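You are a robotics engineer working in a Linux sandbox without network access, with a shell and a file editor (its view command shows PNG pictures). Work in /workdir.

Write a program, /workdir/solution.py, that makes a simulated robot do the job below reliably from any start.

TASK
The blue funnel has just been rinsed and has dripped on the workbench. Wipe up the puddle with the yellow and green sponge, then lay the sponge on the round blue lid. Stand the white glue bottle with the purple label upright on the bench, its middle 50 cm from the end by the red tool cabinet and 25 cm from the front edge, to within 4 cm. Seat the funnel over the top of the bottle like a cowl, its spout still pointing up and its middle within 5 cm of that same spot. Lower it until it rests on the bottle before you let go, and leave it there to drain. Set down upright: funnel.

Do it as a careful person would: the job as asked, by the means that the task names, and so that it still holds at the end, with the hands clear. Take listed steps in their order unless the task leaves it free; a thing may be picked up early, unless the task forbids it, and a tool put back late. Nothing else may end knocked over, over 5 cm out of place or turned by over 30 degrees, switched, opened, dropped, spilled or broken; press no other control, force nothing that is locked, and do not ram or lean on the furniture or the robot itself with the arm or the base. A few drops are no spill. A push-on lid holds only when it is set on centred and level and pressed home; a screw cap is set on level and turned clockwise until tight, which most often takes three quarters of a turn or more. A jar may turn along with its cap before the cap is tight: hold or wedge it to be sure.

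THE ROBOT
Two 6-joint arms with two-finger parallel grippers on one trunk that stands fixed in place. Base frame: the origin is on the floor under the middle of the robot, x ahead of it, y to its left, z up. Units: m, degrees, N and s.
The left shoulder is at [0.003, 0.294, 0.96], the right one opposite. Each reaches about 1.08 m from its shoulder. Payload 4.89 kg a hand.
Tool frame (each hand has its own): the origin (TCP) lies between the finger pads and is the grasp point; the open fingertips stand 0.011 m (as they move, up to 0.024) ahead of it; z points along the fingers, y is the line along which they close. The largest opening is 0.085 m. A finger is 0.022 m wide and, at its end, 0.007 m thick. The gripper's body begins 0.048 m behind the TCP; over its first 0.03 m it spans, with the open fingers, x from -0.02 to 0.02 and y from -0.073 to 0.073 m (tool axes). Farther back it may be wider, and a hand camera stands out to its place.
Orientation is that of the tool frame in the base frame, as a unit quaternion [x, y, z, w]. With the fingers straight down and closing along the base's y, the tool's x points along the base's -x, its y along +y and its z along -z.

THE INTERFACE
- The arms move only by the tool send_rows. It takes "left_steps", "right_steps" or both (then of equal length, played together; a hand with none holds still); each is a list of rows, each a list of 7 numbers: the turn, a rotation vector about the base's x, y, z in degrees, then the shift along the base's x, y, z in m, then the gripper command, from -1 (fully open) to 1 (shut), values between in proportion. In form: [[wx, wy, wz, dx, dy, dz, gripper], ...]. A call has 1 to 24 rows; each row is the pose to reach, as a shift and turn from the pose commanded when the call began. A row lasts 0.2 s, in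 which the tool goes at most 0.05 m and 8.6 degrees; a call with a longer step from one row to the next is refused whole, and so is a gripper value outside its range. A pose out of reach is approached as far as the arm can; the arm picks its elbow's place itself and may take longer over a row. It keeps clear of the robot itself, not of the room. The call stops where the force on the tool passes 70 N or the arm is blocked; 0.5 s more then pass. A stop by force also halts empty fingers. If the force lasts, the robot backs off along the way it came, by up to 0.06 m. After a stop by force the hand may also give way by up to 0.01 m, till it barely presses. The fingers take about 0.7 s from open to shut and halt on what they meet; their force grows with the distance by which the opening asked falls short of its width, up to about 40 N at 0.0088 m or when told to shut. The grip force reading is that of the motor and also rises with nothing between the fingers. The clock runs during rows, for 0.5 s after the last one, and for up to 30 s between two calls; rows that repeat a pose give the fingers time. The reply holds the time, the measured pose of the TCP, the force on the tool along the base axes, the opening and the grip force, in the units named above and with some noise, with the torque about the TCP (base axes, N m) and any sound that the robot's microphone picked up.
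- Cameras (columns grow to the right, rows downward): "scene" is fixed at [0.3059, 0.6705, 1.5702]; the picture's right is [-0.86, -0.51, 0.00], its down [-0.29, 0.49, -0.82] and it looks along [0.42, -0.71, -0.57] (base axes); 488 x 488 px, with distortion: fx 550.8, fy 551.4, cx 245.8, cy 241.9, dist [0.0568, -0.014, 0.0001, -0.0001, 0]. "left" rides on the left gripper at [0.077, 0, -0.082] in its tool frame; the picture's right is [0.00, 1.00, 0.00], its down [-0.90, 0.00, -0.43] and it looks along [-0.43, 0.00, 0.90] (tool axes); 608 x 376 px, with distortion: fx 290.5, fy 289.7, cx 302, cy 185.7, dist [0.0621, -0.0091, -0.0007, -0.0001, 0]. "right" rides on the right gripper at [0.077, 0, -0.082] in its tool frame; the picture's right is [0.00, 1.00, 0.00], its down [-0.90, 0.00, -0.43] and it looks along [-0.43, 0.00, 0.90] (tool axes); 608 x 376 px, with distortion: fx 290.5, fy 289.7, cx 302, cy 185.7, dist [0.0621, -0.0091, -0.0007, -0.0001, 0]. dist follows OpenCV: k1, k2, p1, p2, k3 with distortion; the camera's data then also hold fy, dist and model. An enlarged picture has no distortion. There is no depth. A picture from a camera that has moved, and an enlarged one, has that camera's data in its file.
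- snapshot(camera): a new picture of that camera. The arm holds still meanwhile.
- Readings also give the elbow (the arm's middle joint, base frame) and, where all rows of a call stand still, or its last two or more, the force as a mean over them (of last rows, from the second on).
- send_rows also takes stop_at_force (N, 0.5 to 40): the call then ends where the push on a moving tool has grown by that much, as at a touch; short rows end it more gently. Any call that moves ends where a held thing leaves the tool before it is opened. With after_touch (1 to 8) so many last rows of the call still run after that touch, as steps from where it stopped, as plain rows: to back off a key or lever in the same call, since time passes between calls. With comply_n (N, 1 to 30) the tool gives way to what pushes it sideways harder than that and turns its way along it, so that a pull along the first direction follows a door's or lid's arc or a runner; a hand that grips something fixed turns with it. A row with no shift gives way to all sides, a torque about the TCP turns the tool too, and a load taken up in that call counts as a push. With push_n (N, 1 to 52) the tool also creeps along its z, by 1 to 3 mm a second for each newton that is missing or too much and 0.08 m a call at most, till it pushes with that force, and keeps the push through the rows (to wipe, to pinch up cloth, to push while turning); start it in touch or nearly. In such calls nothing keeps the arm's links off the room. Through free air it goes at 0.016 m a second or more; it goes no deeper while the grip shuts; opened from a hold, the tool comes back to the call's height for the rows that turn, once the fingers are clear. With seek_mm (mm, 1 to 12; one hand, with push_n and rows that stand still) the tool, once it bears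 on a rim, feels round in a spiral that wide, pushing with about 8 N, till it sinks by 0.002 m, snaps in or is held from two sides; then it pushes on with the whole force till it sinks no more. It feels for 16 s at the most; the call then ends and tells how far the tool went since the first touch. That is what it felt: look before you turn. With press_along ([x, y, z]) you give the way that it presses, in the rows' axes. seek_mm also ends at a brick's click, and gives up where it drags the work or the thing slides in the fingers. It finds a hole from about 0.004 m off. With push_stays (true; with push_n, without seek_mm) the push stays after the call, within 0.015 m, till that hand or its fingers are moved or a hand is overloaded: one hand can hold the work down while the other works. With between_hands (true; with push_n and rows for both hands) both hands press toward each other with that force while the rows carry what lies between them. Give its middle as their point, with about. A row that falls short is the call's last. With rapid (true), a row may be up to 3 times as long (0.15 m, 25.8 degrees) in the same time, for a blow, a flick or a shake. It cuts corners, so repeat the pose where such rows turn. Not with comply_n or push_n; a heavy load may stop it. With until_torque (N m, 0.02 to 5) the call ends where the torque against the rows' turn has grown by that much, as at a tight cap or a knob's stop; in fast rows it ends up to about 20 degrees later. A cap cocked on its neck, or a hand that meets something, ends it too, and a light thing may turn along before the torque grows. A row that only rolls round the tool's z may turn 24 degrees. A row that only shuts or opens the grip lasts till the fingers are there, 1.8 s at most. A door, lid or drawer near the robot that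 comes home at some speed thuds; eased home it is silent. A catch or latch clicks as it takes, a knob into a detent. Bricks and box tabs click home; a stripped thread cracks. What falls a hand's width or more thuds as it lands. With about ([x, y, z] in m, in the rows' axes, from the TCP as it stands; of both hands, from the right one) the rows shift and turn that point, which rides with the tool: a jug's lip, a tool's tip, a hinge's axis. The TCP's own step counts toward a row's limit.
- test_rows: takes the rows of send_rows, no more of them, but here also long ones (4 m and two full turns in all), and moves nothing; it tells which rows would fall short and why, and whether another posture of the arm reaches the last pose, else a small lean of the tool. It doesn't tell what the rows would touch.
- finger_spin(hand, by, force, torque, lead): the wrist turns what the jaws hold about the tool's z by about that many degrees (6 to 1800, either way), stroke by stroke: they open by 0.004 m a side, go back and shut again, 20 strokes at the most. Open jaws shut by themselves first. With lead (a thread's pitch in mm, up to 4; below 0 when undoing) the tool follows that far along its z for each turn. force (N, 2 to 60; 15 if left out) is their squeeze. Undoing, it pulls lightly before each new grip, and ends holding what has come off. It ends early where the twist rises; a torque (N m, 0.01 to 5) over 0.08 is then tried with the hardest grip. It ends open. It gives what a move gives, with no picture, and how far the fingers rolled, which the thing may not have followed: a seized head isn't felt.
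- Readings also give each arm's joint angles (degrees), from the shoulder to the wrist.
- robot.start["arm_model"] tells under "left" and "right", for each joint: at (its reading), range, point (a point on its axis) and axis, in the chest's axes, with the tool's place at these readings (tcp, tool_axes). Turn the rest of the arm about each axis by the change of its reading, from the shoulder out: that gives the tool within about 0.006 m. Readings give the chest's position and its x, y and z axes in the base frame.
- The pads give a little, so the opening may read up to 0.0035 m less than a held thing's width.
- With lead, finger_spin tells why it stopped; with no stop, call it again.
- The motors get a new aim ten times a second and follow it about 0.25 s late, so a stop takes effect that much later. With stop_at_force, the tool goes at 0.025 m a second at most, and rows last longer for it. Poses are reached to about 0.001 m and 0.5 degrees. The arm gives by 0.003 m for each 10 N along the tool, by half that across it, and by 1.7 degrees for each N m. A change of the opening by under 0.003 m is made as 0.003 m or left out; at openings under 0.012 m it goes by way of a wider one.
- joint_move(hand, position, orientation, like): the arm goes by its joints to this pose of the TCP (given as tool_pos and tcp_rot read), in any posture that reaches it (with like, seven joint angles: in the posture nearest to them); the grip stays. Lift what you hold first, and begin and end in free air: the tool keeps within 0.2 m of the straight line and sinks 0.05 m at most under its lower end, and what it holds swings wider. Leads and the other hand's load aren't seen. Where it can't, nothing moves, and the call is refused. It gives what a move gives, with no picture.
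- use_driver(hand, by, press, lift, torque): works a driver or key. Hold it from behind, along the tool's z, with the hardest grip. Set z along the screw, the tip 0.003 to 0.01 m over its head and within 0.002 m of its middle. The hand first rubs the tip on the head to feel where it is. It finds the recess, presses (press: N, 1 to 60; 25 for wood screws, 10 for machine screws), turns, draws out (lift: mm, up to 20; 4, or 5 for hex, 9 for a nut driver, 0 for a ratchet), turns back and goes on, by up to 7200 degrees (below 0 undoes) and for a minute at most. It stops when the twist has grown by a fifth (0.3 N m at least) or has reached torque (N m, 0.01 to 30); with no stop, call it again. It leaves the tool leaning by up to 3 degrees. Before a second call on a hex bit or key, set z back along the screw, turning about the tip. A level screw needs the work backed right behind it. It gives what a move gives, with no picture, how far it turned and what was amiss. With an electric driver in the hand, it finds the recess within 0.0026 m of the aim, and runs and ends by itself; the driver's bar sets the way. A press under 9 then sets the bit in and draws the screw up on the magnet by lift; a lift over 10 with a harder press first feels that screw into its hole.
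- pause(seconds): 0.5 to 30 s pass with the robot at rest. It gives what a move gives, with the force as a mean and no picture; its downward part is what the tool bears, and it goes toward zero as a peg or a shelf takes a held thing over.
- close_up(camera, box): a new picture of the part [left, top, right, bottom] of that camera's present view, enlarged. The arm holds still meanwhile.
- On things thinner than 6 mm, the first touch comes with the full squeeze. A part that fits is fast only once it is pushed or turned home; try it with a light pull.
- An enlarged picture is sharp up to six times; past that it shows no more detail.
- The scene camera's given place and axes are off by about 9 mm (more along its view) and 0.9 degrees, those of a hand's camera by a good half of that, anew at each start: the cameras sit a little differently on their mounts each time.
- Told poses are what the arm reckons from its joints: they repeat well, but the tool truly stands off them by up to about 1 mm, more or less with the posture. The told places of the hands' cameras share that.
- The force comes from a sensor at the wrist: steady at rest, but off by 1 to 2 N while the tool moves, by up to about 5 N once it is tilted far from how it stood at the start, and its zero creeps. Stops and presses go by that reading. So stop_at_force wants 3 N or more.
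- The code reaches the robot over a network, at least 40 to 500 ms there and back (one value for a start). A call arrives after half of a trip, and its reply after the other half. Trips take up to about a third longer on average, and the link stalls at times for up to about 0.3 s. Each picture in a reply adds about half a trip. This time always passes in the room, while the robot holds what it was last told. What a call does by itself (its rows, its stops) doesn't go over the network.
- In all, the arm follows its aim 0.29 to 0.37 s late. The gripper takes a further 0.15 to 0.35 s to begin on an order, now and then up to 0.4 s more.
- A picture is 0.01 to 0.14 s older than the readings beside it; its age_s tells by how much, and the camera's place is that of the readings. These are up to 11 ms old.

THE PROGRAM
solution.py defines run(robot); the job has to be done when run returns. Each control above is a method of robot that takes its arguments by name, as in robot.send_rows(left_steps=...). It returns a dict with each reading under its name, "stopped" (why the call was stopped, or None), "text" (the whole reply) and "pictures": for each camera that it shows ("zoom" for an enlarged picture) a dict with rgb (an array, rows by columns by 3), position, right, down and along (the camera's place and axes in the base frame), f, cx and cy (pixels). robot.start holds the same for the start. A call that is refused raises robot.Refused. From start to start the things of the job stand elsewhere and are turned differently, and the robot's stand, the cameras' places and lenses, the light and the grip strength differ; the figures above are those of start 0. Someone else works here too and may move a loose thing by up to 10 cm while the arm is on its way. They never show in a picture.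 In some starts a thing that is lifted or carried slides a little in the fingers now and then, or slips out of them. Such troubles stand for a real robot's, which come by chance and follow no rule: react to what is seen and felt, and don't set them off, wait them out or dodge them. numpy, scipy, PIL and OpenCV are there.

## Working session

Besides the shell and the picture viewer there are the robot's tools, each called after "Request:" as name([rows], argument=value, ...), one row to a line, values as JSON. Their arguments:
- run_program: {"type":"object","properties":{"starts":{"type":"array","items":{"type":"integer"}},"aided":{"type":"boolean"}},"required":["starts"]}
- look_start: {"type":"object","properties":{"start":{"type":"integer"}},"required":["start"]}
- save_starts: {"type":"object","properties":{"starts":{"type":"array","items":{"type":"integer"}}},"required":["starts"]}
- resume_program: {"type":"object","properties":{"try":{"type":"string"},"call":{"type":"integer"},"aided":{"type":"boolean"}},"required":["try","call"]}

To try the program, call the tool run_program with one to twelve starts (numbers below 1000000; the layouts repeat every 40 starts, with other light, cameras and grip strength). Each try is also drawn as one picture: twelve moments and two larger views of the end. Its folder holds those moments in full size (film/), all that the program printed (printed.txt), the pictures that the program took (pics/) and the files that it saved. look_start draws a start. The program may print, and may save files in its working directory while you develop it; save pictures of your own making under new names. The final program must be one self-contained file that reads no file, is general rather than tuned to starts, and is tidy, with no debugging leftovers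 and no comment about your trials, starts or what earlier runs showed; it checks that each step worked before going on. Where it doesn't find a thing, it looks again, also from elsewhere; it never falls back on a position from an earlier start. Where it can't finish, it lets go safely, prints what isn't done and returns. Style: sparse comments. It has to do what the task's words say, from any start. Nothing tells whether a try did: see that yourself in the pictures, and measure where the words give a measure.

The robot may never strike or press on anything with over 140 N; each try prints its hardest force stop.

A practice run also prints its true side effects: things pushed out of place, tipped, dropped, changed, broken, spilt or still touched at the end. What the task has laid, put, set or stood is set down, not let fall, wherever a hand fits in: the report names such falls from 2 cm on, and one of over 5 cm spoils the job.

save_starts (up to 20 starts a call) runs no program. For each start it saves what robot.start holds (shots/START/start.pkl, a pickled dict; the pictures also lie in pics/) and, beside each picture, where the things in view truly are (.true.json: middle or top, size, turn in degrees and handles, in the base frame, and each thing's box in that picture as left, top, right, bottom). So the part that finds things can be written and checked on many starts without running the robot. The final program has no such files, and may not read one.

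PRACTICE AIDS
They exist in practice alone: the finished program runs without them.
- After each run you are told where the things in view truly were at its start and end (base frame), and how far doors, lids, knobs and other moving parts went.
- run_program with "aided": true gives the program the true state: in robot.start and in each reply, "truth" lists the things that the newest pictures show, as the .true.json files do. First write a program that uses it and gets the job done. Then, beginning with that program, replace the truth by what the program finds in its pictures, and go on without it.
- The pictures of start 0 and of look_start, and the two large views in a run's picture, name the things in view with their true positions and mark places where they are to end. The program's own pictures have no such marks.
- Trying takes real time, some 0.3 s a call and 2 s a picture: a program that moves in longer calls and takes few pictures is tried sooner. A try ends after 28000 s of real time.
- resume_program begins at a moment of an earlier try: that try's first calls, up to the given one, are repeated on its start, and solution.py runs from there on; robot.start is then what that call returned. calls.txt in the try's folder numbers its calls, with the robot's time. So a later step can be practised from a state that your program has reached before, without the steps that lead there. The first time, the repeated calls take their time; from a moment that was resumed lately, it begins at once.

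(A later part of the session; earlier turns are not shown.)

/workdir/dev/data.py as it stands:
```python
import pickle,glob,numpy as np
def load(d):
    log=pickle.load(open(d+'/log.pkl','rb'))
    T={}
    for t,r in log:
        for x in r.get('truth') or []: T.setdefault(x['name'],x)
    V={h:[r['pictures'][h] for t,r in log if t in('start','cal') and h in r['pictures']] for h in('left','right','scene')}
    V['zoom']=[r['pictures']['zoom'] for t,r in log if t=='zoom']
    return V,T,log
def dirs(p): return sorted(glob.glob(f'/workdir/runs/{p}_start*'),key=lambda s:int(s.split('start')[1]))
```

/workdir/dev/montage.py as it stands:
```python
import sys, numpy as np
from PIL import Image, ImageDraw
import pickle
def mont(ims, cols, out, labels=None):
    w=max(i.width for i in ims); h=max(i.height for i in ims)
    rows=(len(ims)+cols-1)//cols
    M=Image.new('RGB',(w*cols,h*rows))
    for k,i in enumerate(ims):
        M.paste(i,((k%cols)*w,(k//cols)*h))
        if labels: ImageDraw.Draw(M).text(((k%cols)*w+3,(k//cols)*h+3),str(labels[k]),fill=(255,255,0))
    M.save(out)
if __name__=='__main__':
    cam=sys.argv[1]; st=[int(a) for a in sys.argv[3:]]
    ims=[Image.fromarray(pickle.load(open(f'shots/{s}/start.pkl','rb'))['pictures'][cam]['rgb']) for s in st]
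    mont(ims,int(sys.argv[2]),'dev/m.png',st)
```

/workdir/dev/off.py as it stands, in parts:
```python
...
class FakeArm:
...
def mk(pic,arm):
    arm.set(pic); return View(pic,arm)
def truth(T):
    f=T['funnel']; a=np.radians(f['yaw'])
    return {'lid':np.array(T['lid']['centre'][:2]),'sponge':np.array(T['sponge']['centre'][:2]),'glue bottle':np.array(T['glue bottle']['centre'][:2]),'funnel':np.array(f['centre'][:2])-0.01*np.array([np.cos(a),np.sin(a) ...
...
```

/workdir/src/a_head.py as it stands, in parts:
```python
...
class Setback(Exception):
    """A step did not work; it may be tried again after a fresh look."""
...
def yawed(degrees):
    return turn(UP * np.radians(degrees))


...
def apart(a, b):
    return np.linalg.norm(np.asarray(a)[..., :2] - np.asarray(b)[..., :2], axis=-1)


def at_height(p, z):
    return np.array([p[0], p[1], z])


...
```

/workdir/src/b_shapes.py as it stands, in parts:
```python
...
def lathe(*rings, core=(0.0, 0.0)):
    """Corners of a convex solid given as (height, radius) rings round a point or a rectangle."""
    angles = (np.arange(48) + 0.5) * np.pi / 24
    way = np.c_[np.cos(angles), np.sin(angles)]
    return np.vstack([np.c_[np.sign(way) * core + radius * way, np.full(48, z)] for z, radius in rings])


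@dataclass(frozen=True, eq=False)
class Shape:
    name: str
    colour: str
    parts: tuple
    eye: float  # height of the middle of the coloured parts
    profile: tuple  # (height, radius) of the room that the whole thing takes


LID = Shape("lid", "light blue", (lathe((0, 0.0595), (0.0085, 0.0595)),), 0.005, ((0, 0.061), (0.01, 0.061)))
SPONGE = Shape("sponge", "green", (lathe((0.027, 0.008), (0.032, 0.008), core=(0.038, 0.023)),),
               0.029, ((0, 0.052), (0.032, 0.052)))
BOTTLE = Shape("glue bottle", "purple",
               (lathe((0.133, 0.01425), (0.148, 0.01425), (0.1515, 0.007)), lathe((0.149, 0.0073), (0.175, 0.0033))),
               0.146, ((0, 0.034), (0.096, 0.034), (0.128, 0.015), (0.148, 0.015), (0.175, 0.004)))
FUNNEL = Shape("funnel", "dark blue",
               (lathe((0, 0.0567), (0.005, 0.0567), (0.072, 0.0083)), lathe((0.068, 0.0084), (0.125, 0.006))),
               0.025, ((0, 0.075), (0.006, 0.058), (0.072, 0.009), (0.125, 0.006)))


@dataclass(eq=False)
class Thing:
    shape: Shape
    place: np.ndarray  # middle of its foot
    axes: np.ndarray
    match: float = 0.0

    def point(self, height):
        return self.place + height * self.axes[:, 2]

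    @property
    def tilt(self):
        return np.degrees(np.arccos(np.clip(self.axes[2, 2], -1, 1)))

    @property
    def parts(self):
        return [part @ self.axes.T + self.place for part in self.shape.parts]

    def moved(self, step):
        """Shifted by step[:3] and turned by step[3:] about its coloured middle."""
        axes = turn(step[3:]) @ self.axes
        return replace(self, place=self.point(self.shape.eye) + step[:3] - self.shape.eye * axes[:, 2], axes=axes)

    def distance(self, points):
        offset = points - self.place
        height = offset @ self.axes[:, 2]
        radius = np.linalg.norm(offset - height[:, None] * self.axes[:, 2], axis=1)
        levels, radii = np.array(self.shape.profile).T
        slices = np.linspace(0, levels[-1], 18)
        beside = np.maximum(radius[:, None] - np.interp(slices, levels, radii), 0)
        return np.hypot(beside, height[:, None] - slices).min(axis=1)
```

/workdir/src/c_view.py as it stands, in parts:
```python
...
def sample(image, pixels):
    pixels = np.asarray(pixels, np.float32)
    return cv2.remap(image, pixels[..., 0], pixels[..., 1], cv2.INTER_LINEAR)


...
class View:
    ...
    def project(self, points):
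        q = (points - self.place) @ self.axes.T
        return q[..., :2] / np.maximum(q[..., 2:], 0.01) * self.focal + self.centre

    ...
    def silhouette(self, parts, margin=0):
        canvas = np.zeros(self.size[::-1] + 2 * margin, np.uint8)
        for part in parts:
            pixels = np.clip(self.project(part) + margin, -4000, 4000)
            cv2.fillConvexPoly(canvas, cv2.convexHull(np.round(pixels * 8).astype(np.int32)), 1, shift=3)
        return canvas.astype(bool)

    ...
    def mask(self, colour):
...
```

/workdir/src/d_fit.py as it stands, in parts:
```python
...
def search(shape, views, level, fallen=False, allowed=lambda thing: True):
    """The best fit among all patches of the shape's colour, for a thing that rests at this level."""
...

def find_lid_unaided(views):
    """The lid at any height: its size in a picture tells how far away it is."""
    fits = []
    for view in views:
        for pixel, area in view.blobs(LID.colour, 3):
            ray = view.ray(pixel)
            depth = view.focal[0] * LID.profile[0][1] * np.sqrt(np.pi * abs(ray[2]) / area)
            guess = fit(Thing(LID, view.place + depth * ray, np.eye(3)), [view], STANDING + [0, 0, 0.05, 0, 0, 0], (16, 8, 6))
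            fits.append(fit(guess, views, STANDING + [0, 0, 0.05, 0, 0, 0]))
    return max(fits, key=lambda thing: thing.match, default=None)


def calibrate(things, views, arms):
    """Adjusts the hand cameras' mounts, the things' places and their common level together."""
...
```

```bash
cd /workdir && python - <<'E'
import re
p='src/b_shapes.py'; s=open(p).read()
old=s[s.index('@dataclass(frozen=True, eq=False)\nclass Shape:'):s.index('@dataclass(eq=False)\nclass Thing:')]
new='''@dataclass(frozen=True, eq=False)
class Shape:
    name: str
    colour: str
    parts: tuple  # the coloured parts, each convex
    eye: float  # height of their middle
    profile: tuple  # (height, radius) rings of the whole thing
    core: tuple = (0.0, 0.0)

    @cached_property
    def body(self):
        return lathe(*self.profile, core=self.core)

    @property
    def height(self):
        return self.profile[-1][0]

    def radius(self, height=0.0):
        return np.interp(height, *np.array(self.profile).T) + np.hypot(*self.core)


LID = Shape("lid", "light blue", (lathe((0, 0.0595), (0.0085, 0.0595)),), 0.005, ((0, 0.061), (0.0095, 0.061)))
SPONGE = Shape("sponge", "green", (lathe((0.027, 0.008), (0.032, 0.008), core=(0.038, 0.023)),),
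               0.029, ((0, 0.008), (0.032, 0.008)), (0.038, 0.023))
BOTTLE = Shape("glue bottle", "purple",
               (lathe((0.133, 0.01425), (0.148, 0.01425), (0.1515, 0.007)), lathe((0.149, 0.0073), (0.175, 0.0033))),
               0.146, ((0, 0.034), (0.096, 0.034), (0.128, 0.015), (0.148, 0.015), (0.175, 0.004)))
FUNNEL = Shape("funnel", "dark blue",
               (lathe((0, 0.0567), (0.005, 0.0567), (0.072, 0.0083)), lathe((0.068, 0.0084), (0.125, 0.006))),
               0.025, ((0, 0.075), (0.006, 0.058), (0.072, 0.009), (0.125, 0.006)))
SEAT = 0.0895  # height of the funnel's rim when it rests on the bottle


'''
s=s.replace(old,new)
s=s.replace('''    def moved(self, step):''','''    @property
    def body(self):
        return self.shape.body @ self.axes.T + self.place

    def moved(self, step):''')
s=s.replace('''        levels, radii = np.array(self.shape.profile).T
        slices = np.linspace(0, levels[-1], 18)
        beside = np.maximum(radius[:, None] - np.interp(slices, levels, radii), 0)
''','''        slices = np.linspace(0, self.shape.height, 18)
        beside = np.maximum(radius[:, None] - self.shape.radius(slices), 0)
''')
open(p,'w').write(s)
p='src/d_fit.py'; s=open(p).read()
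s=s.replace('find_lid_unaided','find_lid').replace('LID.profile[0][1]','LID.radius()')
open(p,'w').write(s)
E
sed -i 's/find_lid_unaided/find_lid/' dev/t*.py
cat > src/e_bench.py <<'E'
# ---------------------------------------------------------------- the bench top

CELL = 0.002
GRID = np.stack(np.meshgrid(np.arange(0.25, 1.15, CELL), np.arange(-0.9, 0.9, CELL), indexing="ij"), axis=-1)
STRIDE = 5  # cells to a step of a route


def cell_of(points):
    cells = np.round((np.asarray(points)[..., :2] - GRID[0, 0]) / CELL).astype(int)
    return tuple(np.moveaxis(np.clip(cells, 0, np.array(GRID.shape[:2]) - 1), -1, 0))


def depth_within(mask):
    """Distance of each cell from the mask's border, negative outside it."""
    inner, outer = (cv2.distanceTransform(m.astype(np.uint8), cv2.DIST_L2, 5) for m in (mask, ~mask))
    return np.clip(inner - outer, -1000, 1000) * CELL


def local_mean(values, mask, cells):
    weight = mask.astype(np.float32)
    return cv2.GaussianBlur(values * weight, (0, 0), cells) / (cv2.GaussianBlur(weight, (0, 0), cells) + 1e-6)


class Plan:
    """A picture laid flat on the bench top, in colour ratios that do not depend on the light's strength."""

    def __init__(self, view, wood_near, things):
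        points = np.dstack([GRID, np.full(GRID.shape[:2], wood_near[2])])
        pixels = view.project(points)
        clear = view.valid * ~view.silhouette([thing.body for thing in things])
        self.camera = view.place
        self.seen = (sample(clear, pixels) > 0.99) & (view.depth(points) > 0.05)
        self.red = sample(view.mask("red"), pixels) > 0.5
        r, g, b = np.moveaxis(np.log(cv2.GaussianBlur(sample(view.rgb, pixels), (0, 0), 1.0) + 0.01), 2, 0)
        self.redness, self.light, warmth = r - g, g, r - b
        likely = self.seen & (self.redness > 0.1) & (self.redness < 0.45) & (g > b) & (apart(GRID, wood_near) < 0.3)
        self.wood = np.zeros(self.seen.shape, np.float32)
        if likely.sum() > 500:
            odd = np.maximum(np.abs(warmth - np.median(warmth[likely])),
                             2 * np.abs(self.redness - np.median(self.redness[likely])))
            self.wood = np.clip((0.33 - odd) / 0.12, 0, 1) * (g > np.median(g[likely]) - 1.1) * self.seen

    def greyness(self, within):
        """How much less red than the wood about it each cell is; NaN where there is no bare wood."""
        dry = bare = within & (depth_within(self.wood > 0.3) > 0.006)
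        for _ in range(3):
            grey = local_mean(self.redness, dry, 18) - self.redness
            dry = bare & (depth_within(bare & (grey > 0.022)) < -0.004)
        shade = self.light - local_mean(self.light, dry, 18)
        return np.where(bare, np.where(shade > -0.3, grey, 0), np.nan)


def find_edge(plans, inside, outward):
    """The bench's edge beyond a point on it: unit normal pointing inward, offset, and length seen."""
    best = (None, None, 0.0)
    across, along = np.meshgrid(np.arange(-0.45, 0, CELL), np.arange(-0.4, 0.4, 2 * CELL), indexing="ij")
    for angle in np.arange(-8, 8.1, 0.5):
        normal = -(yawed(angle) @ outward)[:2]
        cells = cell_of(inside[:2] + across[..., None] * normal + along[..., None] * normal[::-1] * [1, -1])
        offsets = inside[:2] @ normal + across[2:-2, 0]
        for plan in plans:
            wood, other = (ndimage.uniform_filter1d(a[cells], 3, axis=0) for a in (plan.wood, plan.seen - plan.wood))
            length = (wood[4:] * other[:-4]).sum(axis=1) * 2 * CELL
            # From outside the edge a camera would take the bench's side for its top.
            length[offsets > plan.camera[:2] @ normal + 0.02] = 0
            if length.max() > best[2]:
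                best = (normal, offsets[length > 0.9 * length.max()].mean(), length.max())
    return best


class Bench:
    """The bench's level, the bottle's spot on it, and where it is bare."""

    def __init__(self, plans, inside):
        self.level = inside[2]
        red = sum(plan.red.sum(axis=0) for plan in plans)
        side = np.sign(red @ (GRID[0, :, 1] - inside[1]))
        if red.sum() < 2000:
            raise Setback("the red tool cabinet is not in sight")
        front, end = (find_edge(plans, inside, np.array(way)) for way in ([-1.0, 0, 0], [0, side, 0]))
        if front[2] < 0.25 or end[2] < 0.12:
            raise Setback("the edges of the bench are not in sight")
        self.spot = at_height(np.linalg.solve([front[0], end[0]], [front[1] + FROM_FRONT, end[1] + FROM_END]), self.level)
        self.inset = np.minimum(GRID @ front[0] - front[1], GRID @ end[0] - end[1])
        self.wood = np.zeros(self.inset.shape, bool)

    def holds(self, point):
        return 0 < self.inset[cell_of(point)] and point[0] < GRID[-1, 0, 0]

    def chart(self, plans):
        self.wood |= ndimage.binary_opening(np.max([plan.wood for plan in plans], axis=0) > 0.5, np.ones((3, 3)))

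    def wet_patches(self, plans):
        """Cells of each sharply bounded grey patch on the wood, the clearest first."""
        layers = np.array([plan.greyness(self.inset > 0.01) for plan in plans])
        seen = np.isfinite(layers).sum(axis=0) >= 2
        grey = np.zeros(seen.shape)
        grey[seen] = np.nanmedian(layers[:, seen], axis=0)
        labels, count = ndimage.label(ndimage.binary_opening(ndimage.binary_fill_holes(grey > 0.033), np.ones((3, 3))))
        patches = []
        for label in np.flatnonzero(np.bincount(labels.ravel()) >= 20)[1:]:
            depth = depth_within(labels == label)
            within, around = (depth > 0.003) & (depth < 0.01), (depth < -0.003) & (depth > -0.01)
            if (seen & within).any() and seen[around].mean() > 0.7:
                step = np.median(grey[seen & within]) - np.percentile(grey[seen & around], 70)
                if 0.032 < step < 0.13:
                    patches.append((step * np.sqrt((depth > 0).sum()), GRID[depth > 0]))
        return [cells for _, cells in sorted(patches, key=lambda patch: -patch[0])]

    def hazard(self, radius, obstacles):
        """For a thing of this radius at each step of the grid: how near it is to an edge, clutter or an obstacle."""
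        steps = np.s_[::STRIDE, ::STRIDE]
        hazard = 300 * np.maximum(radius + 0.02 - self.inset[steps], 0)
        hazard += 100 * np.maximum(radius + 0.01 - depth_within(self.wood)[steps], 0)
        for thing in obstacles:
            hazard += 1000 * np.maximum(radius + thing.shape.radius() + 0.02 - apart(GRID[steps], thing.place), 0)
        return hazard

    def free_place(self, near, radius, obstacles):
        places = GRID[::STRIDE, ::STRIDE]
        cost = self.hazard(radius, obstacles) + 3 * apart(places, near)
        return at_height(places.reshape(-1, 2)[cost.argmin()], self.level)

    def route(self, start, goal, radius, obstacles):
        """Points along a smooth way across the bench that keeps to bare wood where it can."""
        cost = 1 + self.hazard(radius, obstacles)
        index = np.arange(cost.size).reshape(cost.shape)
        links = [(index[:, :-1], index[:, 1:], 1), (index[:-1], index[1:], 1),
                 (index[:-1, :-1], index[1:, 1:], 1.414), (index[:-1, 1:], index[1:, :-1], 1.414)]
        tails, heads, lengths = (np.concatenate([np.broadcast_to(link[k], link[0].shape).ravel() for link in links])
                                 for k in range(3))
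        graph = sparse.csr_matrix((lengths * (cost.flat[tails] + cost.flat[heads]), (tails, heads)), (cost.size,) * 2)
        first, last = (index[tuple(np.array(cell_of(p)) // STRIDE)] for p in (start, goal))
        following = dijkstra(graph, directed=False, indices=last, return_predecessors=True)[1]
        nodes = [first]
        while nodes[-1] != last:
            nodes.append(following[nodes[-1]])
        points = GRID[::STRIDE, ::STRIDE].reshape(-1, 2)[nodes]
        return np.vstack([start[:2], ndimage.uniform_filter1d(points, 5, axis=0, mode="nearest")[2:-2], goal[:2]])


E
cat > dev/t4.py <<'E'
exec(open('/workdir/dev/off.py').read())
np.set_printoptions(precision=1,suppress=True,linewidth=200)
ims=[]
for d in dirs('006'):
    V,T,_=load(d); arms=[FakeArm('left'),FakeArm('right')]; tr=truth(T)
    vs=[mk(p,a) for a in arms for p in V[a.side]]
    lid=find_lid(vs); z=lid.place[2]
    th=[lid]+[search(s,vs,z) for s in(SPONGE,BOTTLE,FUNNEL)]
    th=calibrate(th,vs,arms); lid=th[0]; z=lid.place[2]
    t0=time.time()
    pl=[Plan(v,lid.place,th) for v in vs]
    B=Bench(pl,lid.place); B.chart(pl); t1=time.time()
    P=B.wet_patches(pl)
    print(d[-2:],(B.spot[:2]-tr['lid']-[0.1,0.28])*1000,[((p.mean(0)-tr['lid'])*1000,len(p)) for p in P],'t %.1f %.1f'%(t1-t0,time.time()-t1))
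    im=np.dstack([B.wood*120+(B.inset>0)*60]*3).astype(np.uint8)
    for p in P: im[cell_of(p)]=(0,200,255)
    for t,obs,col in((th[2],[th[3]],(255,0,255)),(th[3],[],(0,0,255))):
        r=B.route(t.place,B.spot,t.shape.radius(),obs)
        cv2.polylines(im,[np.array(cell_of(r))[::-1].T.astype(np.int32).copy()],False,col,2)
    for t in th: cv2.circle(im,tuple(int(c) for c in cell_of(t.place)[::-1]),int(t.shape.radius()/CELL),(255,0,0),1)
    ims.append(im[90:400,130:730])
from montage import mont; from PIL import Image
mont([Image.fromarray(i) for i in ims],3,'dev/m.png')
E
python dev/t4.py
```

```text
40 [1.4 0.3] [(array([-18.9, 183.8]), 1130)] t 2.6 1.8
41 [-1.8  0.9] [(array([-21.3, 183.9]), 1094)] t 2.5 1.8
42 [-2.7  3. ] [(array([-20.7, 183.6]), 1101), (array([327.7, 306.6]), 61)] t 2.3 1.9
43 [ 1.4 -0.5] [(array([-19.7, 183.8]), 1114), (array([498.2, 250.3]), 145), (array([327.6, 289.9]), 39)] t 2.3 1.8
44 [-4.8  3.7] [(array([-22.1, 184.8]), 1111)] t 2.4 1.8
45 [-3.2 -0.7] [(array([-21.6, 183.6]), 1100), (array([323.5, 288.5]), 24)] t 2.6 1.8
46 [-0.3  0.8] [(array([-20.7, 182.9]), 1165)] t 2.6 1.9
47 [-3.2  1. ] [(array([-21.9, 184. ]), 1100)] t 2.5 2.1
48 [-3.3  8.9] [(array([-21.7, 187.1]), 1112), (array([328., 335.]), 26)] t 2.7 2.3
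49 [0.6 4.3] [(array([-20.9, 184.3]), 1086)] t 2.6 2.1
50 [-3.1  4.3] [(array([-21.3, 183.8]), 1097)] t 2.4 2.1
51 [-0.1  1.6] [(array([-22.2, 184.8]), 1152)] t 2.7 2.3
```

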